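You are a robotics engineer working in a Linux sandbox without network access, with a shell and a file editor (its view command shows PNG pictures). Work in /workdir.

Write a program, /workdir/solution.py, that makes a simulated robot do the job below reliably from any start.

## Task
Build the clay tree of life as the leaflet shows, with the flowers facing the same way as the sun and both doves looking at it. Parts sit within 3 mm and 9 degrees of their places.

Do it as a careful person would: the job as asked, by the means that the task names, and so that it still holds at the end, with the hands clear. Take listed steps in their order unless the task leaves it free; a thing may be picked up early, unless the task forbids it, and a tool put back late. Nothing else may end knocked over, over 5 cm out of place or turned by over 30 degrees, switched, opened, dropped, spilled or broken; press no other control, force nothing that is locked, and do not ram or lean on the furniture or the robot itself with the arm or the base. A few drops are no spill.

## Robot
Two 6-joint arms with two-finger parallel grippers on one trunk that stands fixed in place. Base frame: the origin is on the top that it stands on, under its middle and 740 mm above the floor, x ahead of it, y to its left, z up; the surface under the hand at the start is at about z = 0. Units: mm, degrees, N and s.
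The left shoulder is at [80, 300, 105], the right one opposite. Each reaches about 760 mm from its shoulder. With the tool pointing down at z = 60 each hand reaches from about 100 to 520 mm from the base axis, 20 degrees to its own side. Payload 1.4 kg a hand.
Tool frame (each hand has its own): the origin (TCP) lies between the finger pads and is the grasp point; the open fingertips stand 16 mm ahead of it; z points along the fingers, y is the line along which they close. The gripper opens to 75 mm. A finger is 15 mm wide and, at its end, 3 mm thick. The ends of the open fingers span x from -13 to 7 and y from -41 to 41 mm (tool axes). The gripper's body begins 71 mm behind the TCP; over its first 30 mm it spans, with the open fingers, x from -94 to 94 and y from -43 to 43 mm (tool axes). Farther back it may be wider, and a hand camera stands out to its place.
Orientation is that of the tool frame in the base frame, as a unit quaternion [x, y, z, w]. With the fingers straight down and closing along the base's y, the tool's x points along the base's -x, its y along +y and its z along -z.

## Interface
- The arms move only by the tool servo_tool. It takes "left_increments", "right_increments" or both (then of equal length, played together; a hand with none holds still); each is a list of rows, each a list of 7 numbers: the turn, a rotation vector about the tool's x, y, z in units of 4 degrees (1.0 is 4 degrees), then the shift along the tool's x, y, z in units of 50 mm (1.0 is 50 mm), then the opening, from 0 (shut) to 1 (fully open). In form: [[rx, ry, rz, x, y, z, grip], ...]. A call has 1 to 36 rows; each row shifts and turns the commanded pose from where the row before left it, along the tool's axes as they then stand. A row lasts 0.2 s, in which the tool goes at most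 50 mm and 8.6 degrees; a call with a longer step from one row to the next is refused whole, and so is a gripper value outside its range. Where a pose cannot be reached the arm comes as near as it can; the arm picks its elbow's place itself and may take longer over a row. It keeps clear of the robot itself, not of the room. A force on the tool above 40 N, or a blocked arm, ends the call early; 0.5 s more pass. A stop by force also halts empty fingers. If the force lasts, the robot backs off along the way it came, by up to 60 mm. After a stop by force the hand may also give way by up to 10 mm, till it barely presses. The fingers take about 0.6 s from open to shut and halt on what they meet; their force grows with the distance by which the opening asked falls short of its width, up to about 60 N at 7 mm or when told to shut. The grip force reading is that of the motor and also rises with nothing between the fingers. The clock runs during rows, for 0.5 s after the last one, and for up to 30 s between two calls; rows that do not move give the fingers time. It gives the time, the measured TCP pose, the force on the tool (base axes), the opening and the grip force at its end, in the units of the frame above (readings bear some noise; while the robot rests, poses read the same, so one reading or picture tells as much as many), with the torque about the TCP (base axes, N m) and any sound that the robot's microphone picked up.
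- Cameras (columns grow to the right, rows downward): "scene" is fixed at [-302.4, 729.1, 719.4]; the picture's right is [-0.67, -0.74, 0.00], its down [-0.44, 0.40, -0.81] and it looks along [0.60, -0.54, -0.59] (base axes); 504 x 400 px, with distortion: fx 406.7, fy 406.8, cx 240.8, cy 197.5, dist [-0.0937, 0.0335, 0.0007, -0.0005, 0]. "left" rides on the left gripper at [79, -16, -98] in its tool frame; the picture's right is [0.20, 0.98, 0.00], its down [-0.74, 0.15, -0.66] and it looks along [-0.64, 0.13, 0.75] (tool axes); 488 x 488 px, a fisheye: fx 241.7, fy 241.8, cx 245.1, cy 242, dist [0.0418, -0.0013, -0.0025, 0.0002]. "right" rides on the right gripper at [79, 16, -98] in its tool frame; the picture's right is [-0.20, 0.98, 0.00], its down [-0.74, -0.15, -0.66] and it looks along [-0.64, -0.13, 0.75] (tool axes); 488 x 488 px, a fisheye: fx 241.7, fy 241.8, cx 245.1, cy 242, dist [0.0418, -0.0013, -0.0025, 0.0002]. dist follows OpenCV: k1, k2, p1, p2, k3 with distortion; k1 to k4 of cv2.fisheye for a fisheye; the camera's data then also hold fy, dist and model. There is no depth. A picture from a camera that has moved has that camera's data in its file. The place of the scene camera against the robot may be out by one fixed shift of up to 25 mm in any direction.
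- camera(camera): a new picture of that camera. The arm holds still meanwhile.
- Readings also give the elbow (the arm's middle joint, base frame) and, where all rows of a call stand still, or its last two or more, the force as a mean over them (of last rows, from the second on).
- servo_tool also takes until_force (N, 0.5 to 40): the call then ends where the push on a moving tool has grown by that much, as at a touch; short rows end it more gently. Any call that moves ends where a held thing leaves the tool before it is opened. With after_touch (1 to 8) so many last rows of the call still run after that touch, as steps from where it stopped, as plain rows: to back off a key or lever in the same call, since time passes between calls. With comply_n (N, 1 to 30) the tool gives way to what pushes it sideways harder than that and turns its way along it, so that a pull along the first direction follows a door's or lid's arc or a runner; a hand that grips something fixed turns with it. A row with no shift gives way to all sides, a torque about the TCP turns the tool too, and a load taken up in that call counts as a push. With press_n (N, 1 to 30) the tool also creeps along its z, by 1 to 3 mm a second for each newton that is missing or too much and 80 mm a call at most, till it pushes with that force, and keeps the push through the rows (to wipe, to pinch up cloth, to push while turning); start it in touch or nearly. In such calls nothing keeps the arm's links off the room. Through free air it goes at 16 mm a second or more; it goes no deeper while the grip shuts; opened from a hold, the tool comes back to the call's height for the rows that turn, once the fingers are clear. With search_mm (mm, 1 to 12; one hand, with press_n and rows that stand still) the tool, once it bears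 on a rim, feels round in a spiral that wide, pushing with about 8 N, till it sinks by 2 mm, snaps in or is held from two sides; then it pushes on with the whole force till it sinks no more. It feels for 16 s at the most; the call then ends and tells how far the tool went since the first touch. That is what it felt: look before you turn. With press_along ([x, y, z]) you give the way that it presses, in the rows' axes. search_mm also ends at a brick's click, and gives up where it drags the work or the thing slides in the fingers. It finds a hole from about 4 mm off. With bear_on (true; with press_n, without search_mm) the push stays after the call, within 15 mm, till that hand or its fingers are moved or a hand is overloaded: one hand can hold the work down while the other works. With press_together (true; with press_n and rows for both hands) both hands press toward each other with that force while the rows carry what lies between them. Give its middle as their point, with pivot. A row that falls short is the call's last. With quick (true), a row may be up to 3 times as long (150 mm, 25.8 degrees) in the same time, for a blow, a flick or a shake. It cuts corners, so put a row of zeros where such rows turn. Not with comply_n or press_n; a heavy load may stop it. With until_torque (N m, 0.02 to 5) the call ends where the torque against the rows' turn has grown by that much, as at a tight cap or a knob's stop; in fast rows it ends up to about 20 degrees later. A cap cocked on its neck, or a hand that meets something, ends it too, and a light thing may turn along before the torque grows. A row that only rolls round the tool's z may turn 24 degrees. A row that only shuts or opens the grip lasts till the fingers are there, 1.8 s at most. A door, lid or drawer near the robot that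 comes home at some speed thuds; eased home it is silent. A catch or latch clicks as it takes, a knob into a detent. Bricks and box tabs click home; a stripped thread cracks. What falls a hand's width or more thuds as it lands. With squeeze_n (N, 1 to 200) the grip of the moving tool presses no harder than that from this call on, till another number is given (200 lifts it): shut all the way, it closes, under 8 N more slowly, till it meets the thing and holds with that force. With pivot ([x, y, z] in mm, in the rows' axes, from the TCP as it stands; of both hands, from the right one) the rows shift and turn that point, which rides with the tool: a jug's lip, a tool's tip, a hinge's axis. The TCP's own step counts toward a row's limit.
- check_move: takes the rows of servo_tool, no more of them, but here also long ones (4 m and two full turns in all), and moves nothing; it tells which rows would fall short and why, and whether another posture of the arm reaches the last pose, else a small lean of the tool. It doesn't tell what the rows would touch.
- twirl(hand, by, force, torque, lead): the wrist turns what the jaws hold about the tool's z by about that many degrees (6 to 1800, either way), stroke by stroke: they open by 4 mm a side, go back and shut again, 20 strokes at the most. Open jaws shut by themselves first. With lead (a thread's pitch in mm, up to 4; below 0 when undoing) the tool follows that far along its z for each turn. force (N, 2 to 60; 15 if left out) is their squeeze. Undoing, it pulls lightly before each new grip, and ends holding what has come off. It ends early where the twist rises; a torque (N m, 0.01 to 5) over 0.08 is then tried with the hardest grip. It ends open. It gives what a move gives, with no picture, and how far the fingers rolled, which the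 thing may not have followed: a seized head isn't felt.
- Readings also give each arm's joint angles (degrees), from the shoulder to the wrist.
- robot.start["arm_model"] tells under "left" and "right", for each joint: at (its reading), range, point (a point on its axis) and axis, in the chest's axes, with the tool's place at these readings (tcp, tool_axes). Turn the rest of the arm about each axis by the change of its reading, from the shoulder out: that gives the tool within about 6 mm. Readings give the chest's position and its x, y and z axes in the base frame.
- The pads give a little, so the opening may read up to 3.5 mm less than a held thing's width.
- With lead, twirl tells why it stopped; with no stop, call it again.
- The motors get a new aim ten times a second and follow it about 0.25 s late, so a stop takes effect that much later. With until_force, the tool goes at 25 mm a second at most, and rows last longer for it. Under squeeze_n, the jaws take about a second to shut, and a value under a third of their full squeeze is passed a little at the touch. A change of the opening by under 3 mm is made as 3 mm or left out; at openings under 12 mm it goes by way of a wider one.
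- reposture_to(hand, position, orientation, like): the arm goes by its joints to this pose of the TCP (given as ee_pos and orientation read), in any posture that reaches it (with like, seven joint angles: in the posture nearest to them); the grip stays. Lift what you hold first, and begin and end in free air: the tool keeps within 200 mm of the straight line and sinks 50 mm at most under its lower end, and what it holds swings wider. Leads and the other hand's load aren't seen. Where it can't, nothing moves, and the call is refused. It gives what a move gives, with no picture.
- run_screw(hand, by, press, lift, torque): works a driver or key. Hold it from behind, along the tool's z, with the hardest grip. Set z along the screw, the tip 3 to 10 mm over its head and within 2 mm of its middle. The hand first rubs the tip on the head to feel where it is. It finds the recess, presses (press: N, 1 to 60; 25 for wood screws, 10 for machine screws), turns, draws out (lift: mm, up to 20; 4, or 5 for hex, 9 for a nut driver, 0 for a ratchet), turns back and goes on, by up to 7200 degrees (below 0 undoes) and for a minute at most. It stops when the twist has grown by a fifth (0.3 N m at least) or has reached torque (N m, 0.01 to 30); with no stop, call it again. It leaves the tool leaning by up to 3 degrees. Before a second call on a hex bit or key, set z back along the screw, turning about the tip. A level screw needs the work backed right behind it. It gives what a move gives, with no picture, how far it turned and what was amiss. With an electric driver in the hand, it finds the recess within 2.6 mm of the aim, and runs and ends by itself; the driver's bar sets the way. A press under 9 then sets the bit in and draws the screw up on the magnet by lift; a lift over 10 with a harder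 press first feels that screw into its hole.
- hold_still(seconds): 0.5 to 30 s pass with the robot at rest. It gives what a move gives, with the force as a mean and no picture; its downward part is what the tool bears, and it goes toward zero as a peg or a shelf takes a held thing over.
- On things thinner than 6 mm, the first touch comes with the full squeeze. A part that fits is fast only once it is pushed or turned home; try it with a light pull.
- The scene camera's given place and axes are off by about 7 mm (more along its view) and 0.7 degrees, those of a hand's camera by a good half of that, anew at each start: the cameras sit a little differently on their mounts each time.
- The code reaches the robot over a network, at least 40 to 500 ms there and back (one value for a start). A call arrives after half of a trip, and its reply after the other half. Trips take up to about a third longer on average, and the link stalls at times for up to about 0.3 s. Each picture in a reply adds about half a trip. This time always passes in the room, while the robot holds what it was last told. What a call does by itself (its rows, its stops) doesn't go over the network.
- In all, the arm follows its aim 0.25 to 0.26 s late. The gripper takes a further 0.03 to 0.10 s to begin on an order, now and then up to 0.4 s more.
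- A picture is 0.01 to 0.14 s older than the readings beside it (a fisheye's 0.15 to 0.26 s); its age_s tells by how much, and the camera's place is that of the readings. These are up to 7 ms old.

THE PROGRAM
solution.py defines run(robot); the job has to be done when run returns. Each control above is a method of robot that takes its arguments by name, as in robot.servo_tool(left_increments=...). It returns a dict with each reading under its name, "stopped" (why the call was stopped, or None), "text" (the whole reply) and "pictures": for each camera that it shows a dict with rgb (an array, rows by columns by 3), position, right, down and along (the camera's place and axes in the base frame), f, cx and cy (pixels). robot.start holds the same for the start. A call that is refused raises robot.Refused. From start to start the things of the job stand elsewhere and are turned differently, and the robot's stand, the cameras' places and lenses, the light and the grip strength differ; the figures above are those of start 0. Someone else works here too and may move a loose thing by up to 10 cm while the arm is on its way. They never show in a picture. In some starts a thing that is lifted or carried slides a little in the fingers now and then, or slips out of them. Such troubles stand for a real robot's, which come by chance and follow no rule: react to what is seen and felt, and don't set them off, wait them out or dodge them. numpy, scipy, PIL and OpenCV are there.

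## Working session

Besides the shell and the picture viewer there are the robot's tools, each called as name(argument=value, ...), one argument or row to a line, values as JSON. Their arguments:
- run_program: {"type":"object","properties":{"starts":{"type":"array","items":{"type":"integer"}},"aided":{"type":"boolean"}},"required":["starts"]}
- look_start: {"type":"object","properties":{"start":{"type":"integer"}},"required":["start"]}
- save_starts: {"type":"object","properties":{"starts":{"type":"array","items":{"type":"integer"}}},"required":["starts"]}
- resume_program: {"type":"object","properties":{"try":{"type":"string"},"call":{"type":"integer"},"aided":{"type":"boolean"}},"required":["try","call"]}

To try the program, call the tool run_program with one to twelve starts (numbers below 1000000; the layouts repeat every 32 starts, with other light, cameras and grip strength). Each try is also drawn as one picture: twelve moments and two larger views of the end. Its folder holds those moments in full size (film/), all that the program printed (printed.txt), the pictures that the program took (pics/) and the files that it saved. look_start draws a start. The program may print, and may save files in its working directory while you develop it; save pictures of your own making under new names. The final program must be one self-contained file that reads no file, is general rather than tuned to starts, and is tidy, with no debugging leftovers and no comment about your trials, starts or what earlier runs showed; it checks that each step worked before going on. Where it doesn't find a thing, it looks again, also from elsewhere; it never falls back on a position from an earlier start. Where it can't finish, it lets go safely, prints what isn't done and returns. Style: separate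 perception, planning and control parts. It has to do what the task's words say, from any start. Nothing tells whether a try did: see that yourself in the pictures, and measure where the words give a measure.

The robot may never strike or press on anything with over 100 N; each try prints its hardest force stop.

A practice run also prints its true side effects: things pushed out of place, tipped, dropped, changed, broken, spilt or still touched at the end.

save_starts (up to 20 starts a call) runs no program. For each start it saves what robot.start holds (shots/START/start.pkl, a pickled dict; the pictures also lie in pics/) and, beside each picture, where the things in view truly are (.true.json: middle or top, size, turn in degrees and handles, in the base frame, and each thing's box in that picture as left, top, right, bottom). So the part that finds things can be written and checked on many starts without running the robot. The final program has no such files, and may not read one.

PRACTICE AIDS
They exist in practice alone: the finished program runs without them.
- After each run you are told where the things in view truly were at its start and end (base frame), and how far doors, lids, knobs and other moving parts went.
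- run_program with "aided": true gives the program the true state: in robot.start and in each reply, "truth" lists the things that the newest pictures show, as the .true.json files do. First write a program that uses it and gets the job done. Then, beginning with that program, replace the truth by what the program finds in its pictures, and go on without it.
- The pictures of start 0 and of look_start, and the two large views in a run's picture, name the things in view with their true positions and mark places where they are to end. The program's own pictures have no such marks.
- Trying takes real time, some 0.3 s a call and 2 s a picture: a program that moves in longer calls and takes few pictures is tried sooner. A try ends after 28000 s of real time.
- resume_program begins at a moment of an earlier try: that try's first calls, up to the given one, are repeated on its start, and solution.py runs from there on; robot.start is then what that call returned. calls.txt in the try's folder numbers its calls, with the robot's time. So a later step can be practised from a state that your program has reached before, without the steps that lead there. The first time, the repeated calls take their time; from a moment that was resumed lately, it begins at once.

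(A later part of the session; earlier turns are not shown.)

View /workdir/tmp/o.png

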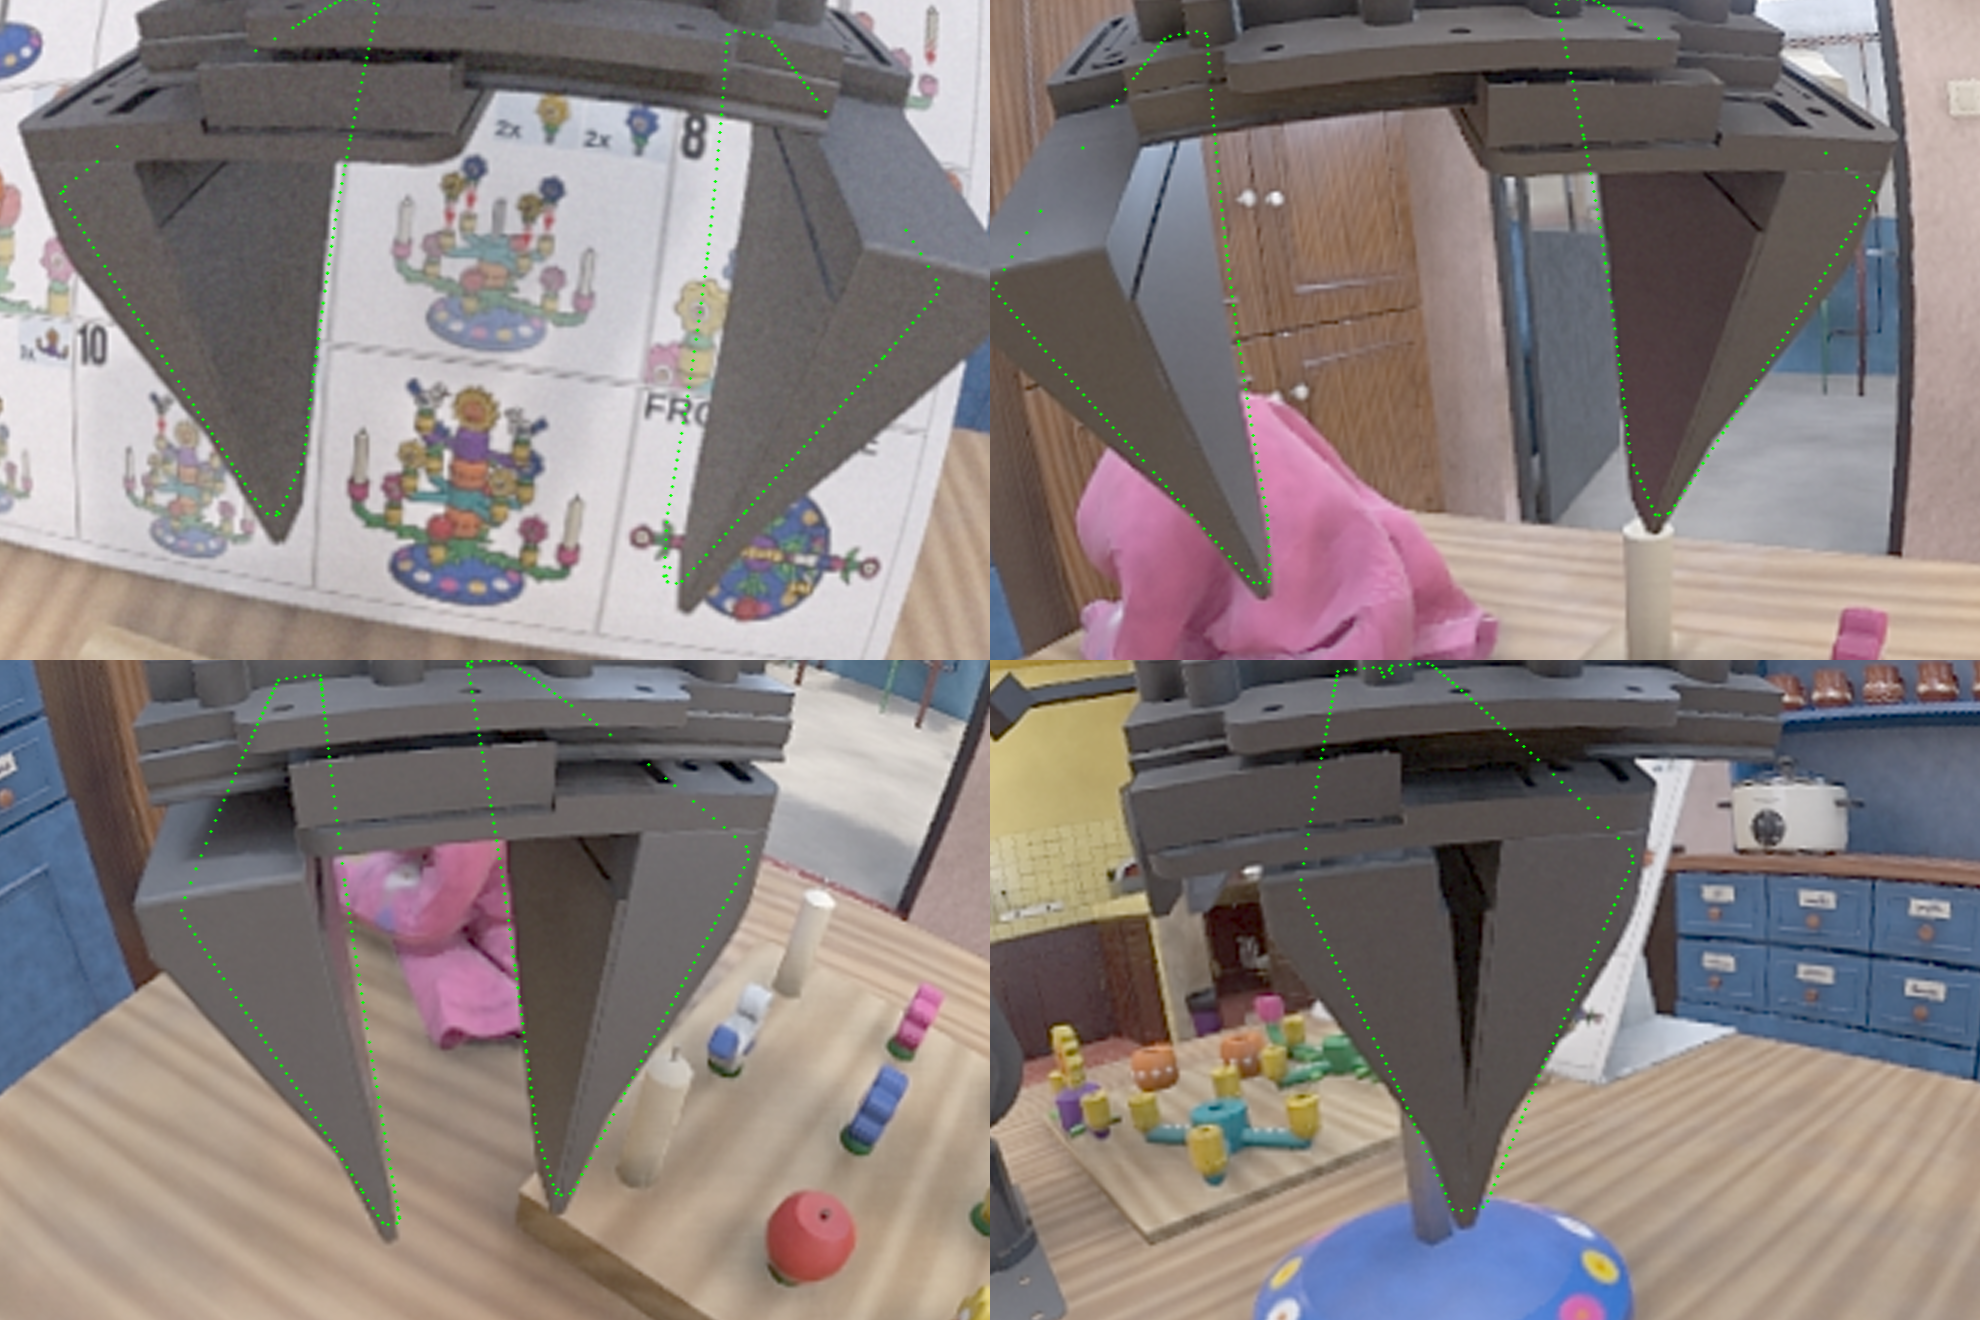

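```bash
cd /workdir && ls -la . src tmp runs | head -150 && cat src/a_base.py
```

```text
.:
total 48
drwxr-xr-x  8 agent agent 4096 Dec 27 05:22 .
drwxr-xr-x 22 root  root  4096 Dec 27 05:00 ..
-rw-r--r--  1 agent agent 1772 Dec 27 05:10 kin0.py
-rw-r--r--  1 agent agent 2189 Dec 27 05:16 lib0.py
drwxr-xr-x  2 agent agent 4096 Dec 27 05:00 pics
drwxr-xr-x 10 agent agent 4096 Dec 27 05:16 runs
drwxr-xr-x 34 agent agent 4096 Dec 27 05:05 shots
-rw-r--r--  1 agent agent 7215 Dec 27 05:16 solution.py
drwxr-xr-x  2 agent agent 4096 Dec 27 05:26 src
drwxr-xr-x  3 agent agent 4096 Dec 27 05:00 start0
drwxr-xr-x  2 agent agent 4096 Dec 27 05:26 tmp

runs:
total 40
drwxr-xr-x 10 agent agent 4096 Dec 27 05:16 .
drwxr-xr-x  8 agent agent 4096 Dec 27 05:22 ..
drwxr-xr-x  3 agent agent 4096 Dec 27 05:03 002_start1
drwxr-xr-x  4 agent agent 4096 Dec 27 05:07 004_start1
drwxr-xr-x  4 agent agent 4096 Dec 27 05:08 005_start1
drwxr-xr-x  4 agent agent 4096 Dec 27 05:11 006_start3
drwxr-xr-x  4 agent agent 4096 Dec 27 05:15 007_start1
drwxr-xr-x  4 agent agent 4096 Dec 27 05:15 007_start3
drwxr-xr-x  4 agent agent 4096 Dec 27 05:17 008_start1
drwxr-xr-x  4 agent agent 4096 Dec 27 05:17 008_start3

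src:
total 32
drwxr-xr-x 2 agent agent  4096 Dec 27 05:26 .
drwxr-xr-x 8 agent agent  4096 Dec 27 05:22 ..
-rw-r--r-- 1 agent agent  7258 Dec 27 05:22 a_base.py
-rw-r--r-- 1 agent agent 13448 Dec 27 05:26 c_see.py

tmp:
total 1443568
drwxr-xr-x 2 agent agent      4096 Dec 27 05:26 .
drwxr-xr-x 8 agent agent      4096 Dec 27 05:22 ..
-rw-r--r-- 1 agent agent       403 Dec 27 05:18 a.py
-rw-r--r-- 1 agent agent       900 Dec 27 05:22 b1.py
-rw-r--r-- 1 agent agent      1041 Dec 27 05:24 b2.py
-rw-r--r-- 1 agent agent       566 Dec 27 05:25 b3.py
-rw-r--r-- 1 agent agent      5318 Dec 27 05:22 ba.py
-rw-r--r-- 1 agent agent 375530954 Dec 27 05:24 ba1.pkl
-rw-r--r-- 1 agent agent 541286971 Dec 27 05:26 ba2_1.0.pkl
-rw-r--r-- 1 agent agent 541285419 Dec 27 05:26 ba2_2.2.pkl
-rw-r--r-- 1 agent agent       556 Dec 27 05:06 cam.py
-rw-r--r-- 1 agent agent       562 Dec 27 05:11 crop.py
-rw-r--r-- 1 agent agent      1219 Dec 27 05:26 f1.py
-rw-r--r-- 1 agent agent      1384 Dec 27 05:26 g1.txt
-rw-r--r-- 1 agent agent      1032 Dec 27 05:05 m.py
-rw-r--r-- 1 agent agent       573 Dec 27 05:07 mont.py
-rw-r--r-- 1 agent agent   2928230 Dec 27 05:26 o.png
-rw-r--r-- 1 agent agent   4714285 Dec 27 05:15 o2.png
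-rw-r--r-- 1 agent agent      1108 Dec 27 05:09 rect.py
-rw-r--r-- 1 agent agent   3069015 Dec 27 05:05 scenes0.png
-rw-r--r-- 1 agent agent   3096870 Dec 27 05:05 scenes1.png
-rw-r--r-- 1 agent agent   3103203 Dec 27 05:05 scenes2.png
-rw-r--r-- 1 agent agent   3093629 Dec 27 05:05 scenes3.png
-rw-r--r-- 1 agent agent      4767 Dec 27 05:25 shapes.py
-rw-r--r-- 1 agent agent      1368 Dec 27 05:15 view.py
"""Builds the clay tree of life with two arms.

Parts of the program:
  geometry    poses and the shapes of the parts and of the gripper
  perception  fits those shapes to the pictures of the hand cameras
  planning    arm kinematics, clearances, grips, viewpoints and paths
  control     arm motion, picking, inserting and the leaflet's steps

Poses are 4 x 4 matrices in mm. A part's own frame has z up, its origin under
its hub or collar, and its front toward -x.
"""
import cv2
import numpy as np
from scipy.spatial import cKDTree
from scipy.spatial.transform import Rotation


# ======================================================================
# Geometry
# ======================================================================

def rotation(vector):
    return cv2.Rodrigues(np.asarray(vector, float))[0]


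def rotvec(matrix):
    return Rotation.from_matrix(matrix[:3, :3]).as_rotvec()


def pose(position=(0, 0, 0), axes=None):
    out = np.eye(4)
    out[:3, 3] = position
    if axes is not None:
        out[:3, :3] = axes
    return out


def shift(x=0.0, y=0.0, z=0.0):
    return pose((x, y, z))


def turn(x=0.0, y=0.0, z=0.0):
    """A turn given as a rotation vector in degrees."""
    return pose(axes=rotation(np.radians([x, y, z])))


def inverse(a):
    return pose(-a[:3, :3].T @ a[:3, 3], a[:3, :3].T)


def transform(a, points):
    return np.asarray(points) @ a[:3, :3].T + a[:3, 3]


def nudge(a, twist):
    """Shifts (mm) and turns (radians) a pose along its own axes."""
    return a @ pose(twist[:3], rotation(twist[3:]))


def twist_between(a, b):
    step = inverse(a) @ b
    return np.r_[step[:3, 3], rotvec(step)]


def gap_between(a, b):
    """Distance in mm and angle in degrees between two poses."""
    twist = twist_between(a, b)
    return np.linalg.norm(twist[:3]), np.degrees(np.linalg.norm(twist[3:]))


def blend(a, b, share):
    return nudge(a, share * twist_between(a, b))


def heading(a):
    return np.degrees(np.arctan2(a[1, 0] - a[0, 1], a[0, 0] + a[1, 1]))


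def lean(a):
    return np.degrees(np.arccos(np.clip(a[2, 2], -1, 1)))


def wrap(angle, period=360.0):
    return (angle + period / 2) % period - period / 2


def unit(vector):
    vector = np.asarray(vector, float)
    return vector / (np.linalg.norm(vector, axis=-1, keepdims=True) + 1e-12)


def tool_down(yaw=0.0, pitch=0.0, roll=0.0):
    """Fingers down; pitch swings them away from the camera, roll to its left."""
    return turn(z=yaw) @ turn(x=roll) @ turn(y=-pitch) @ np.diag([-1.0, 1, -1, 1])


(WOOD, GREY, BLUE, GREEN, TEAL, PURPLE, ORANGE, YELLOW, PINK, RED, WHITE, WAX,
 STEEL, HOLE, VAGUE) = range(15)


class Mesh:
    """Closed skins of quads, each skin stretched over a stack of rings."""

    def __init__(self, skins):
        points, quads, paint, edges, sides = [], [], [], [], []
        first_point = first_quad = 0
        for rings, colours in skins:
            rings = np.array(rings, float)
            count, size = rings.shape[:2]
            node = first_point + np.arange(count * size).reshape(count, size)
            face = first_quad + np.arange((count - 1) * size).reshape(count - 1, size)
            after = np.roll(node, -1, 1)
            corners = np.stack([node[:-1], after[:-1], after[1:], node[1:]], -1).reshape(-1, 4)
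            flat = rings.reshape(-1, 3)
            local = flat[corners - first_point] - flat.mean(0)
            outward = np.cross(local[:, 2] - local[:, 0], local[:, 3] - local[:, 1])
            if np.sum(outward * local.mean(1)) < 0:
                corners = corners[:, ::-1]
            points.append(flat)
            quads.append(corners)
            paint.append(np.repeat(np.broadcast_to(colours, count - 1), size))
            edges += [np.c_[node[:-1].ravel(), node[1:].ravel()],
                      np.c_[node[1:-1].ravel(), after[1:-1].ravel()]]
            sides += [np.c_[face.ravel(), np.roll(face, 1, 1).ravel()],
                      np.c_[face[:-1].ravel(), face[1:].ravel()]]
            first_point += count * size
            first_quad += (count - 1) * size
        self.points, self.quads = np.vstack(points), np.vstack(quads)
        self.paint = np.concatenate(paint)
        self.edges, self.sides = np.vstack(edges), np.vstack(sides)
        corners = self.points[self.quads]
        normals = np.cross(corners[:, 2] - corners[:, 0], corners[:, 3] - corners[:, 1])
        self.areas = np.linalg.norm(normals, axis=1) / 2
        self.normals, self.middles = unit(normals), corners.mean(1)
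        one, two = self.sides.T
        self.marked = ((self.paint[one] != self.paint[two])
                       | (np.sum(self.normals[one] * self.normals[two], 1) < 0.5))

    def cloud(self, spacing=4.0):
        """Points spread over the surface."""
        rng = np.random.default_rng(0)
        count = int(6 * self.areas.sum() / spacing ** 2)
        picked = rng.choice(len(self.quads), count, p=self.areas / self.areas.sum())
        a, b, c, d = self.points[self.quads[picked]].transpose(1, 0, 2)
        u, v = rng.random((2, count, 1))
        points = np.vstack([self.points, (a + u * (b - a)) * (1 - v) + (d + u * (c - d)) * v])
        return points[np.unique(np.round(points / spacing), axis=0, return_index=True)[1]]


def lathe(profile, colours, at=np.eye(4), size=24):
    """A skin about z from (radius, z) rings; a negative radius is a square's half width."""
    angle = np.linspace(0, 2 * np.pi, size, endpoint=False) + np.pi / 4
    circle = np.c_[np.cos(angle), np.sin(angle)]
    square = circle / np.abs(circle).max(1, keepdims=True)
    rings = [np.c_[circle * r if r >= 0 else square * -r, np.full(size, z)] for r, z in profile]
    return transform(at, rings), colours


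def slab(outline, thickness, colour, bevel=0.8):
    """A bevelled skin with a star-shaped (y, z) outline."""
    outline = np.asarray(outline, float)
    middle = outline.mean(0)
    inset = outline - bevel * unit(outline - middle)
    half = thickness / 2
    layers = [(-half, outline * 0 + middle), (-half, inset), (bevel - half, outline),
              (half - bevel, outline), (half, inset), (half, outline * 0 + middle)]
    return [np.c_[np.full(len(ring), x), ring] for x, ring in layers], colour


def branch(path, radius, colour, at):
    """A round skin along a path of (y, z) points."""
    path = np.c_[np.zeros(len(path)), path]
    across = np.cross(unit(np.gradient(path, axis=0)), [1.0, 0, 0])
    angle = np.linspace(0, 2 * np.pi, 12, endpoint=False)[:, None]
    rings = [p + radius * (np.cos(angle) * [1, 0, 0] + np.sin(angle) * a)
             for p, a in zip(path, across)]
    return transform(at, [rings[0] * 0 + path[0], *rings, rings[0] * 0 + path[-1]]), colour


def rosette(petals, reach, petal_radius, height, phase, size):
    """The outline of a ring of round petals."""
    angle = np.linspace(0, 2 * np.pi, size, endpoint=False)
    off = wrap(angle, 2 * np.pi / petals)
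    radius = reach * np.cos(off) + np.sqrt(np.maximum(petal_radius ** 2 - (reach * np.sin(off)) ** 2, 0))
    angle = angle + np.radians(phase)
    return np.c_[radius * np.sin(angle), height + radius * np.cos(angle)]


def spot(radius, colour, at):
    return lathe([(0, -0.4), (radius, -0.4), (radius, 0.15), (0, 0.15)], colour, at, 16)
```

```bash
cd /workdir && cat src/c_see.py && cat tmp/shapes.py && cat kin0.py && cat lib0.py
```

```text
# ======================================================================
# Perception
# ======================================================================

PAINTS = {
    WOOD: (172, 132, 100), GREY: (46, 42, 42), BLUE: (48, 68, 160), GREEN: (40, 112, 62),
    TEAL: (40, 125, 145), PURPLE: (92, 45, 135), ORANGE: (190, 78, 30), YELLOW: (195, 148, 30),
    PINK: (190, 48, 108), RED: (160, 32, 32), WHITE: (180, 172, 175), WAX: (185, 165, 140),
    STEEL: (85, 72, 68), HOLE: (35, 25, 18), VAGUE: (100, 100, 100)}
GAMMA = 1.7
PAINT_TABLE = np.array([PAINTS[k] for k in range(len(PAINTS))], float)


def tone(rgb):
    """Log brightness and two log colour differences."""
    r, g, b = np.moveaxis(np.log(np.asarray(rgb, np.float32) + 14), -1, 0)
    return np.stack([(r + g + b) / 3, (r - g) * 0.707, (r + g - 2 * b) * 0.408], -1)


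def likeness(seen, paint):
    """How well tones match a paint, from 0 to 1; shade and gloss count little."""
    want = tone(PAINT_TABLE)[paint]
    depth = np.linalg.norm(want[..., 1:], axis=-1)
    hue = want[..., 1:] / (depth[..., None] + 1e-6)
    off = seen - want
    along = off[..., 1] * hue[..., 0] + off[..., 2] * hue[..., 1]
    across = off[..., 2] * hue[..., 0] - off[..., 1] * hue[..., 1]
    misfit = ((off[..., 0] / 0.55) ** 2 + (along / (0.1 + 0.2 * depth)) ** 2
              + (across / (0.09 + 0.07 * depth)) ** 2)
    hole = np.maximum(off[..., 0], 0) ** 2 / 0.2
    return np.exp(-0.5 * np.where(np.asarray(paint) == HOLE, hole, misfit))


class Picture:
    """One picture with its lens; `pose` is the best guess at the camera's place."""

    def __init__(self, data):
        self.rgb = np.asarray(data['rgb'])[..., :3]
        self.height, self.width = self.rgb.shape[:2]
        self.focal = np.array([data['f'], data.get('fy', data['f'])])
        self.centre = np.array([data['cx'], data['cy']])
        self.dist = np.array(data.get('dist', np.zeros(5)), float)
        self.fisheye = data.get('model') == 'fisheye'
        axes = np.array([data['right'], data['down'], data['along']], float).T
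        self.pose = pose(data['position'], Rotation.from_matrix(axes).as_matrix())
        self.linear = cv2.GaussianBlur((self.rgb.astype(np.float32) / 255) ** GAMMA, (0, 0), 0.6)
        self.tones = tone(255 * self.linear ** (1 / GAMMA))
        self._maps = {}

    def pixels(self, points):
        """Projects points given in the camera's frame."""
        radius = np.hypot(points[..., 0], points[..., 1]) + 1e-9
        k = self.dist
        if self.fisheye:
            a = np.arctan2(radius, points[..., 2])
            s = np.minimum(a * a, 2.5)
            bent = a * (1 + s * (k[0] + s * (k[1] + s * (k[2] + s * k[3]))))
        else:
            a = radius / np.maximum(points[..., 2], 1.0)
            s = np.minimum(a * a, 1.0)
            bent = a * (1 + s * (k[0] + s * k[1]))
        return self.centre + self.focal * points[..., :2] * (bent / radius)[..., None]

    def project(self, points):
        return self.pixels(transform(inverse(self.pose), points))

    def inside(self, pixels, margin=3):
        x, y = pixels[..., 0], pixels[..., 1]
        within = (x > margin) & (y > margin) & (x < self.width - 1 - margin) & (y < self.height - 1 - margin)
        if self.fisheye:
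            within &= np.linalg.norm((pixels - self.centre) / self.focal, axis=-1) < 1.13 - margin / 240
        return within

    def paint_map(self, paint, blur=0.0):
        if (paint, blur) not in self._maps:
            plain = self.paint_map(paint) if blur else likeness(self.tones, paint).astype(np.float32)
            self._maps[paint, blur] = cv2.GaussianBlur(plain, (0, 0), blur) if blur else plain
        return self._maps[paint, blur]

    def look_up(self, image, pixels):
        x = np.clip(np.rint(pixels[..., 0]), 0, self.width - 1).astype(int)
        y = np.clip(np.rint(pixels[..., 1]), 0, self.height - 1).astype(int)
        return image[y, x]


class Drawing:
    """What a picture should show of some (mesh, pose) items."""

    def __init__(self, picture, items):
        self.picture, self.items = picture, items
        to_camera = inverse(picture.pose)
        self.local, self.facing = [], []
        corners, depths, tags = [], [], []
        for index, (mesh, at) in enumerate(items):
            local = to_camera @ at
            facing = np.sum(mesh.normals * (inverse(local)[:3, 3] - mesh.middles), 1) > 0
            points = transform(local, mesh.points)
            pixels, distance = picture.pixels(points), np.linalg.norm(points, axis=1)
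            quads = np.flatnonzero(facing & (points[:, 2] > 0.1 * distance)[mesh.quads].all(1))
            light = 0.62 + 0.5 * np.clip(mesh.normals[quads] @ at[2, :3], -0.3, 1)
            for half in ([0, 1, 2], [0, 2, 3]):
                nodes = mesh.quads[quads][:, half]
                corners.append(pixels[nodes])
                depths.append(distance[nodes])
                tags.append(np.c_[np.full(len(quads), index), mesh.paint[quads], light])
            self.local.append(local)
            self.facing.append(facing)
        self.depth, face = self._rasterise(np.vstack(corners), np.vstack(depths))
        tags = np.vstack(tags + [[[-1, WOOD, 1.0]]])
        self.item, self.paint = tags[:, 0].astype(int)[face], tags[:, 1].astype(int)[face]
        self.light = tags[:, 2][face]

    def _rasterise(self, corners, depths):
        width, height = self.picture.width, self.picture.height
        low = np.maximum(np.ceil(corners.min(1)), 0).astype(int)
        high = np.minimum(np.floor(corners.max(1)), [width - 1, height - 1]).astype(int)
        size = np.maximum(high - low + 1, 0)
        u, v = corners[:, 1] - corners[:, 0], corners[:, 2] - corners[:, 0]
        area = u[:, 0] * v[:, 1] - u[:, 1] * v[:, 0]
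        count = size.prod(1) * (np.abs(area) > 1e-6)
        face = np.repeat(np.arange(len(corners)), count)
        y, x = np.divmod(np.arange(len(face)) - (np.cumsum(count) - count)[face], size[face, 0])
        x, y = x + low[face, 0], y + low[face, 1]
        dx, dy = x - corners[face, 0, 0], y - corners[face, 0, 1]
        a = (dx * v[face, 1] - dy * v[face, 0]) / area[face]
        b = (dy * u[face, 0] - dx * u[face, 1]) / area[face]
        hit = (a >= 0) & (b >= 0) & (a + b <= 1)
        face, a, b, cell = face[hit], a[hit], b[hit], (y * width + x)[hit]
        near = 1 / depths[face]
        depth = 1 / (near[:, 0] * (1 - a - b) + near[:, 1] * a + near[:, 2] * b)
        nearest = np.full(width * height, 1e5)
        np.minimum.at(nearest, cell, depth)
        owner = np.full(width * height, -1)
        front = depth <= nearest[cell]
        owner[cell[front]] = face[front]
        return nearest.reshape(height, width), owner.reshape(height, width)

    def patches(self, index, count=300):
        """Seen surface points of an item, in its own frame, with their paints."""
        mesh, picture = self.items[index][0], self.picture
        points = transform(self.local[index], mesh.middles)
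        distance = np.linalg.norm(points, axis=1)
        slant = -np.sum(mesh.normals @ self.local[index][:3, :3].T * points, 1) / distance
        pixels = picture.pixels(points)
        seen = (slant > 0) & (picture.look_up(self.depth, pixels) > distance - 2) & (mesh.paint != VAGUE)
        weight = mesh.areas * slant / distance ** 2 * seen
        if weight.sum() <= 0:
            return np.zeros((0, 3)), np.zeros(0, int)
        rng = np.random.default_rng(0)
        quads = rng.choice(len(weight), count, p=weight / weight.sum())
        a, b, c, d = mesh.points[mesh.quads[quads]].transpose(1, 0, 2)
        u, v = rng.random((2, count, 1))
        return (a + u * (b - a)) * (1 - v) + (d + u * (c - d)) * v, mesh.paint[quads]

    def agreement(self, index):
        """The share of an item's pixels that have the expected paint, and their number."""
        rows, columns = np.nonzero((self.item == index) & (self.paint != VAGUE))
        keep = self.picture.inside(np.c_[columns, rows])
        rows, columns = rows[keep], columns[keep]
        match = likeness(self.picture.tones[rows, columns], self.paint[rows, columns]) > 0.08
        return (match.mean() if len(match) else 0.0), len(match)

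    def contour(self, index, spacing=2.0):
        """Seen points on an item's outlines, creases and paint borders."""
        mesh, picture, local = self.items[index][0], self.picture, self.local[index]
        facing = self.facing[index][mesh.sides]
        chosen = np.flatnonzero((facing[:, 0] != facing[:, 1]) | (facing.all(1) & mesh.marked))
        ends = picture.pixels(transform(local, mesh.points[mesh.edges[chosen]]))
        length = np.linalg.norm(ends[:, 1] - ends[:, 0], axis=1) * picture.inside(ends, -40).all(1)
        total = np.cumsum(length)
        marks = np.arange(spacing / 2, total[-1] if len(total) else 0, spacing)
        which = np.searchsorted(total, marks)
        share = (1 - (total[which] - marks) / length[which])[:, None]
        nodes = mesh.edges[chosen[which]]
        start, end = mesh.points[nodes[:, 0]], mesh.points[nodes[:, 1]]
        points = start + share * (end - start)
        seen = transform(local, points)
        pixels = picture.pixels(seen)
        tangent = unit(picture.pixels(transform(local, points + 0.1 * unit(end - start))) - pixels)
        normals = np.c_[-tangent[:, 1], tangent[:, 0]]
        distance = np.linalg.norm(seen, axis=1)
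        flanks = np.stack([pixels - 1.5 * normals, pixels + 1.5 * normals])
        depth, paint = picture.look_up(self.depth, flanks), picture.look_up(self.paint, flanks)
        light, item = picture.look_up(self.light, flanks), picture.look_up(self.item, flanks)
        own = (item == index) & (np.abs(depth - distance) < 3 + distance / 30)
        keep = (picture.inside(pixels, 5) & own.any(0) & (depth.max(0) > distance - 0.7)
                & ((item == index) | (depth > distance - 3)).all(0) & (paint != VAGUE).all(0)
                & ((paint[0] != paint[1]) | (np.abs(light[0] - light[1]) > 0.25)))
        return dict(points=points[keep], pixels=pixels[keep], normals=normals[keep],
                    paint=paint.T[keep], light=light.T[keep], own=own.T[keep],
                    nodes=nodes[keep], share=share[keep])


def match_contour(picture, contour, reach):
    """Finds each contour point's edge along its normal: offsets in pixels, and weights."""
    count = len(contour['pixels'])
    if not count:
        return np.zeros(0), np.zeros(0)
    steps = np.arange(-reach - 2.5, reach + 2.6, 0.5)
    normals = contour['normals'][:, None]
    line = contour['pixels'][:, None] + steps[None, :, None] * normals
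    profile = 0
    for aside in (-0.7, 0.7):
        grid = (line + aside * normals[..., ::-1] * [-1, 1]).astype(np.float32)
        profile = profile + cv2.remap(picture.linear, grid[..., 0], grid[..., 1], cv2.INTER_CUBIC) / 2
    coded = 255 * np.maximum(profile, 0) ** (1 / GAMMA)
    tones = tone(coded)
    before, after = tones[:, 1:-9], tones[:, 9:-1]
    paint, own = contour['paint'], contour['own']
    first, second = paint[:, :1], paint[:, 1:]
    fit = [likeness(before, first), likeness(after, second)]
    swapped = [likeness(after, first), likeness(before, second)]
    score = 1.0
    for side in (0, 1):
        inner = np.sqrt(fit[side]) * (1 - 0.9 * swapped[side] / (swapped[side] + fit[side] + 1e-6) * (first != second))
        score = score * np.where(own[:, side:side + 1], inner, 0.4 + 0.6 * np.sqrt(fit[side]))
    expected = (contour['light'][:, 1:] - contour['light'][:, :1]) * (after[..., 0] - before[..., 0])
    score = score * np.where(first == second, 0.6 * (expected > 0), 1.0)
    slope = profile[:, 2:] - profile[:, :-2]
    grey = slope.mean(-1, keepdims=True)
    strength = np.linalg.norm(slope - 0.5 * grey, axis=-1)
    level = np.maximum(profile[:, 1:-9] + profile[:, 9:-1], 0).mean(-1) / 2 + 0.003
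    scale = 255 / GAMMA * level ** (1 / GAMMA - 1)
    left, peak, right = strength[:, 3:-5] * scale, strength[:, 4:-4] * scale, strength[:, 5:-3] * scale
    offsets = steps[5:-5]
    quality = score * peak / (peak + 6) * ((peak >= left) & (peak > right) & (peak > 2.5))
    best = np.argmax(quality * np.sqrt(peak) * np.exp(-0.5 * (offsets / (0.8 * reach)) ** 2), 1)
    row = np.arange(count)
    left, peak, right = left[row, best], peak[row, best], right[row, best]
    fine = np.clip(0.25 * (right - left) / (2 * peak - left - right + 1e-6), -0.3, 0.3)
    quality = quality[row, best]
    return offsets[best] + fine, np.minimum(quality / 0.3, 1) * (quality > 0.04)


def pixel_slopes(picture, seen, normals):
    """How fast points of the camera's frame move along their normals, per mm."""
    base = picture.pixels(seen)
    return np.stack([np.sum((picture.pixels(seen + 0.01 * axis) - base) * normals, 1) / 0.01
                     for axis in np.eye(3)], 1)


def best_placing(picture, placings, points, paint, blur):
    """Scores placings (n x 4 x 4, into the camera's frame) of painted points."""
    seen = np.einsum('nij,mj->nmi', placings[:, :3, :3], points) + placings[:, None, :3, 3]
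    pixels = picture.pixels(seen)
    within = picture.inside(pixels)
    score = np.zeros(len(placings))
    for colour in np.unique(paint):
        mine = paint == colour
        value = picture.look_up(picture.paint_map(colour, blur), pixels[:, mine])
        score += np.sum(np.sqrt(value) * within[:, mine], 1)
    return score / max(len(points), 1)
# parametric shapes used for fitting the dimensions
P0=dict(foot_r=72,foot_h=10,foot_r2=50,foot_top=25.7,foot_r3=18,foot_z3=30,post=5.,post_top=170,post_ch=3,post_tip=3.2,dot_at=61,dot_r=7,
 hub_r=18,hub_h=24,hub_hole=5.6,sock_r=9.5,sock_hole=3.6,sock_h=16,
 g_long=80,g_long_z=32,g_short=62,g_short_z=36,cup_y=122,cup_z=48,cup_r=13,cup_in=8,cup_h=18,arm_r=6.5,g_arm_z=9,g_arm_z2=8,
 t_x=31,t_y=52,t_z=33,t_hub_h=24,t_hub_r=18,t_arm_r=5.5,t_arm_z=9,t_arm_z2=8,
 c_y=54,c_z=33,c_hub_h=30,c_hub_r=18,sun_z=53,sun_reach=20,sun_p=4.5,sun_t=11,sun_face=14,c_arm_z=10,c_arm_z2=9,
 bead_r=20,bead_r1=15.5,bead_r2=19,bead_z2=8,bead_in=8,bead_h=32,
 col_r=7.5,col_h=4,col_r2=4,col_h2=8,peg=3.,peg_l=14,peg_tip=2.,
 fl_z=22,fl_reach=11,fl_p=4.8,fl_t=10,fl_w=6.5,fl_o=3,fl_o2=1.5,fl_w2=1.,fl_ph=0,ga1=8,ga2y=118,ga2=13,ga3y=123,ga3=22,gb1=8,ta1=8,ca1=8,sock_b=3,sock_rb=6,
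 ap_r0=8,ap_z0=6,ap_r1=13.5,ap_z1=12,ap_r2=14.5,ap_z2=18,ap_r3=13,ap_z3=25,ap_r4=9,ap_z4=29,
 can_r=7,can_h=70,can_h2=72,
 dv_t=11,hd_y=-11,hd_z=27,hd_r=7,
 b0y=-8,b0z=5,b1y=-16,b1z=13,b2y=-15,b2z=21,b3y=0,b3z=20,b4y=14,b4z=20,b5y=14,b5z=13,b6y=6,b6z=5,
 t0y=9,t0z=20,t1y=19,t1z=32,t2y=25,t2z=26,t3y=15,t3z=14,tl_t=10,k0y=-17,k0z=29,k1y=-23,k1z=26.5,k2y=-17,k2z=24.5)
def shapes(p):
    g=type('P',(),p)
    def socket(x,y,top):
        b=top-g.sock_h
        return lathe([(0,b-g.sock_b),(g.sock_rb,b-g.sock_b),(g.sock_r,b),(g.sock_r,top),(-g.sock_hole,top),(-g.sock_hole,b),(0,b)],[YELLOW]*4+[HOLE]*2,shift(x,y))
    def hub(r,h,c): return lathe([(-g.hub_hole,0),(r,0),(r,h),(-g.hub_hole,h),(-g.hub_hole,0)],[c,c,c,HOLE],size=32)
    S={}
    slope=np.degrees(np.arctan2(g.foot_top-g.foot_h,g.foot_r-g.foot_r2)); dz=g.foot_h+(g.foot_r-g.dot_at)*np.tan(np.radians(slope))
    S['foot']=[lathe([(0,0),(g.foot_r,0),(g.foot_r,g.foot_h),(g.foot_r2,g.foot_top),(g.foot_r3,g.foot_z3),(0,g.foot_z3)],BLUE,size=48),
      lathe([(0,29.5)]+[(-g.post,z) for z in np.linspace(29.5,g.post_top-g.post_ch,10)]+[(-g.post_tip,g.post_top),(0,g.post_top)],STEEL,size=4)]+[
      spot(g.dot_r,(WHITE,YELLOW,PINK)[k%3],turn(z=-15-30*k)@shift(g.dot_at,0,dz)@turn(y=slope)) for k in range(12)]
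    s=[hub(g.hub_r,g.hub_h,GREEN)]
    for k in (1,-1):
        b=g.cup_z-g.cup_h
        s+=[socket(0,k*g.g_long,g.g_long_z),socket(k*g.g_short,0,g.g_short_z),
            lathe([(0,b-0.5),(7,b-0.5),(g.cup_r,b),(g.cup_r,g.cup_z),(g.cup_in,g.cup_z),(g.cup_in,b+2),(0,b+2)],PINK,shift(0,k*g.cup_y)),
            branch([(y,g.g_arm_z+(g.g_arm_z2-g.g_arm_z)*(y-15)/80) for y in (15,35,55,75,95)]+[(108,g.ga1),(g.ga2y,g.ga2),(g.ga3y,g.ga3),(123,34)],g.arm_r,GREEN,turn(z=90-90*k)),
            branch([(15,g.g_arm_z),(32,g.g_arm_z),(50,g.g_arm_z2),(58,g.gb1),(62,15)],g.arm_r,GREEN,turn(z=90*k))]
    S['green']=s
    s=[hub(g.t_hub_r,g.t_hub_h,TEAL)]
    for a in (1,-1):
        for b in (1,-1):
            s+=[socket(a*g.t_x,b*g.t_y,g.t_z),branch([(15,g.t_arm_z),(32,(g.t_arm_z+g.t_arm_z2)/2),(50,g.t_arm_z2),(57,g.ta1),(60,15)],g.t_arm_r,TEAL,turn(z=np.degrees(np.arctan2(-a*g.t_x,b*g.t_y))))]
    S['teal']=s
    face=lambda r,c,t,z:spot(r,c,shift(-t/2,0,z)@turn(y=-90))
    S['crown']=[lathe([(0,20),(-g.hub_hole,20),(-g.hub_hole,0),(g.c_hub_r,0),(g.c_hub_r,g.c_hub_h),(0,g.c_hub_h)],[HOLE,HOLE,PURPLE,PURPLE,PURPLE],size=32),
       slab(rosette(12,g.sun_reach,g.sun_p,g.sun_z,0,72),g.sun_t,YELLOW),face(g.sun_face,ORANGE,g.sun_t,g.sun_z)]
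    for k in (1,-1): S['crown']+=[socket(0,k*g.c_y,g.c_z),branch([(15,g.c_arm_z),(30,(g.c_arm_z+g.c_arm_z2)/2),(44,g.c_arm_z2),(51,g.ca1),(54,15)],g.t_arm_r,PURPLE,turn(z=90-90*k))]
    S['bead']=[lathe([(g.bead_in,0),(g.bead_r1,0),(g.bead_r2,g.bead_z2),(g.bead_r,g.bead_h/2),(g.bead_r2,g.bead_h-g.bead_z2),(g.bead_r1,g.bead_h),(g.bead_in,g.bead_h),(g.bead_in,0)],[ORANGE]*6+[HOLE],size=32)]
    stem=[lathe([(0,0),(g.col_r,0),(g.col_r,g.col_h),(g.col_r2,g.col_h2),(0,g.col_h2)],GREEN)]
    S['peg']=[lathe([(0,-g.peg_l),(-g.peg_tip,-g.peg_l),(-g.peg,2-g.peg_l),(-g.peg,0.5),(0,0.5)],STEEL,size=4)]
    for n,c in (('pink',PINK),('yellow',YELLOW),('blue',BLUE)):
        S[n]=stem+[slab(rosette(8,g.fl_reach,g.fl_p,g.fl_z,g.fl_ph,64),g.fl_t,c),face(g.fl_w,WHITE,g.fl_t+g.fl_w2,g.fl_z),face(g.fl_o,ORANGE,g.fl_t+g.fl_o2,g.fl_z)]
    S['apple']=stem+[lathe([(0,g.ap_z0)]+[(p['ap_r%d'%i],p['ap_z%d'%i]) for i in range(5)]+[(0,g.ap_z4-1)],RED)]
    S['candle']=[lathe([(0,0)]+[(g.can_r,z) for z in np.linspace(0,g.can_h,6)]+[(0,g.can_h2)],WAX)]
    a=np.linspace(0,2*np.pi,16,endpoint=False); pts=lambda n,k:[(p['%s%dy'%(n,i)],p['%s%dz'%(n,i)]) for i in range(k)]
    S['dove']=stem+[slab(pts('b',7),g.dv_t,WHITE),slab(np.c_[g.hd_y+g.hd_r*np.cos(a),g.hd_z+g.hd_r*np.sin(a)],g.dv_t,WHITE),slab(pts('t',4),g.tl_t,BLUE),slab(pts('k',3),5,ORANGE,0.2)]
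    return {k:Mesh(v) for k,v in S.items()}
import numpy as np
from scipy.spatial.transform import Rotation as Rot
def rodr(v):
    import cv2
    return cv2.Rodrigues(np.asarray(v,float))[0]
class Kin:
    def __init__(s, start, side):
        m = start['arm_model'][side]
        s.idx = [i for i in range(7) if np.linalg.norm(m['axis'][i]) > .5]
        s.at = np.radians(np.array(m['at'])[s.idx]); s.lim = np.radians(np.array(m['range'])[s.idx])
        c = np.array(start['chest position'])
        s.pt = np.array(m['point'])[s.idx] + c; s.ax = np.array(m['axis'])[s.idx]
        s.ax /= np.linalg.norm(s.ax, axis=1)[:, None]
        s.p0 = np.array(m['tcp']) + c; s.R0 = Rot.from_matrix(np.array(m['tool_axes']).T).as_matrix()
    def fk(s, q, jac=False):
        R = np.eye(3); t = np.zeros(3); A = []; P = []
        for i in range(6):
            A.append(R @ s.ax[i]); P.append(R @ s.pt[i] + t)
            Ri = rodr(s.ax[i]*(q[i]-s.at[i]))
            t = R @ (s.pt[i]-Ri @ s.pt[i]) + t; R = R @ Ri
        p = R @ s.p0 + t
        if not jac: return R @ s.R0, p
        A = np.array(A); P = np.array(P)
        return R @ s.R0, p, np.vstack([np.cross(A, p-P).T, A.T]), P
    def ik(s, R, p, q=None):
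        if q is None:
            q = s.at.copy(); d = np.asarray(p)-s.pt[0]; q[0] = np.arctan2(d[1], d[0])*s.ax[0][2]
        q = q.copy()
        for it in range(80):
            Rc, pc, J, _ = s.fk(q, True)
            e = np.r_[p-pc, 200*Rot.from_matrix(R @ Rc.T).as_rotvec()]
            if np.linalg.norm(e) < 0.02: break
            J[3:] *= 200
            dq = np.linalg.solve(J.T @ J + 30*np.eye(6), J.T @ e)
            q += dq*min(1, 0.3/np.abs(dq).max())
        marg = np.degrees(np.minimum(q-s.lim[:, 0], s.lim[:, 1]-q)).min()
        return q, (marg if np.linalg.norm(e) < 0.5 else -99)
import numpy as np, cv2, pickle
from scipy.spatial.transform import Rotation as Rot
np.set_printoptions(precision=1, suppress=True, linewidth=160)
DOWN = np.diag([-1.0, 1.0, -1.0])
def orient(yaw=0, pitch=0, roll=0):
    return (Rot.from_euler('z', yaw, degrees=True)*Rot.from_euler('y', -pitch, degrees=True)).as_matrix() @ DOWN @ Rot.from_euler('z', roll, degrees=True).as_matrix()
class Arm:
    def __init__(s, robot, side):
        s.r, s.side = robot, side
        s.last = robot.start
        s.R, s.p = s.read()
        s.grip = s.last[side+'_grip_width']/75
    def read(s):
        return Rot.from_quat(s.last[s.side+'_orientation']).as_matrix(), np.array(s.last[s.side+'_ee_pos'], float)
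    def rows(s, R, p, step=35., ang=7., grip=None):
        if grip is not None: s.grip = grip
        rv = Rot.from_matrix(s.R.T @ R).as_rotvec()
        n = max(1, int(np.ceil(max(np.linalg.norm(p-s.p)/step, np.degrees(np.linalg.norm(rv))/ang))))
        out = []
        d = (np.asarray(p, float)-s.p)/n
        dR = Rot.from_rotvec(rv/n).as_matrix()
        for i in range(n):
            out.append([*map(float, np.degrees(rv/n)/4), *map(float, s.R.T @ d/50), float(min(1, s.grip))])
            s.R = s.R @ dR; s.p = s.p + d
        return out
    def go(s, R, p, step=35., ang=7., grip=None, wait=0, **kw):
        rows = s.rows(R, np.asarray(p, float), step, ang, grip)
        rows += [[0.]*6+[float(min(1, s.grip))]]*wait
        for i in range(0, len(rows), 36):
            s.last = s.r.servo_tool(**{s.side+'_increments': rows[i:i+36]}, **kw)
        Rm, pm = s.read()
        print(s.side, 'cmd', s.p, 'err', pm-s.p, 'rot', np.degrees(Rot.from_matrix(Rm @ s.R.T).as_rotvec()), 'F', s.last[s.side+'_ft_force'], s.last['stopped'], s.last[s.side+'_joint angles'], 't', s.last['time'])
        if np.linalg.norm(pm-s.p) > 8 or Rot.from_matrix(Rm @ s.R.T).magnitude() > 0.05:
            print('RESYNC', s.last['text'][:300].split('left_ee')[0], s.last['text'].split('elbow')[-1]); s.R, s.p = Rm, pm
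        return s.last
LOG = []
def snap(robot, cam, tag=''):
    r = robot.camera(camera=cam)
    LOG.append((tag, cam, r))
    pickle.dump(LOG, open('log.pkl', 'wb'))
    return r
```

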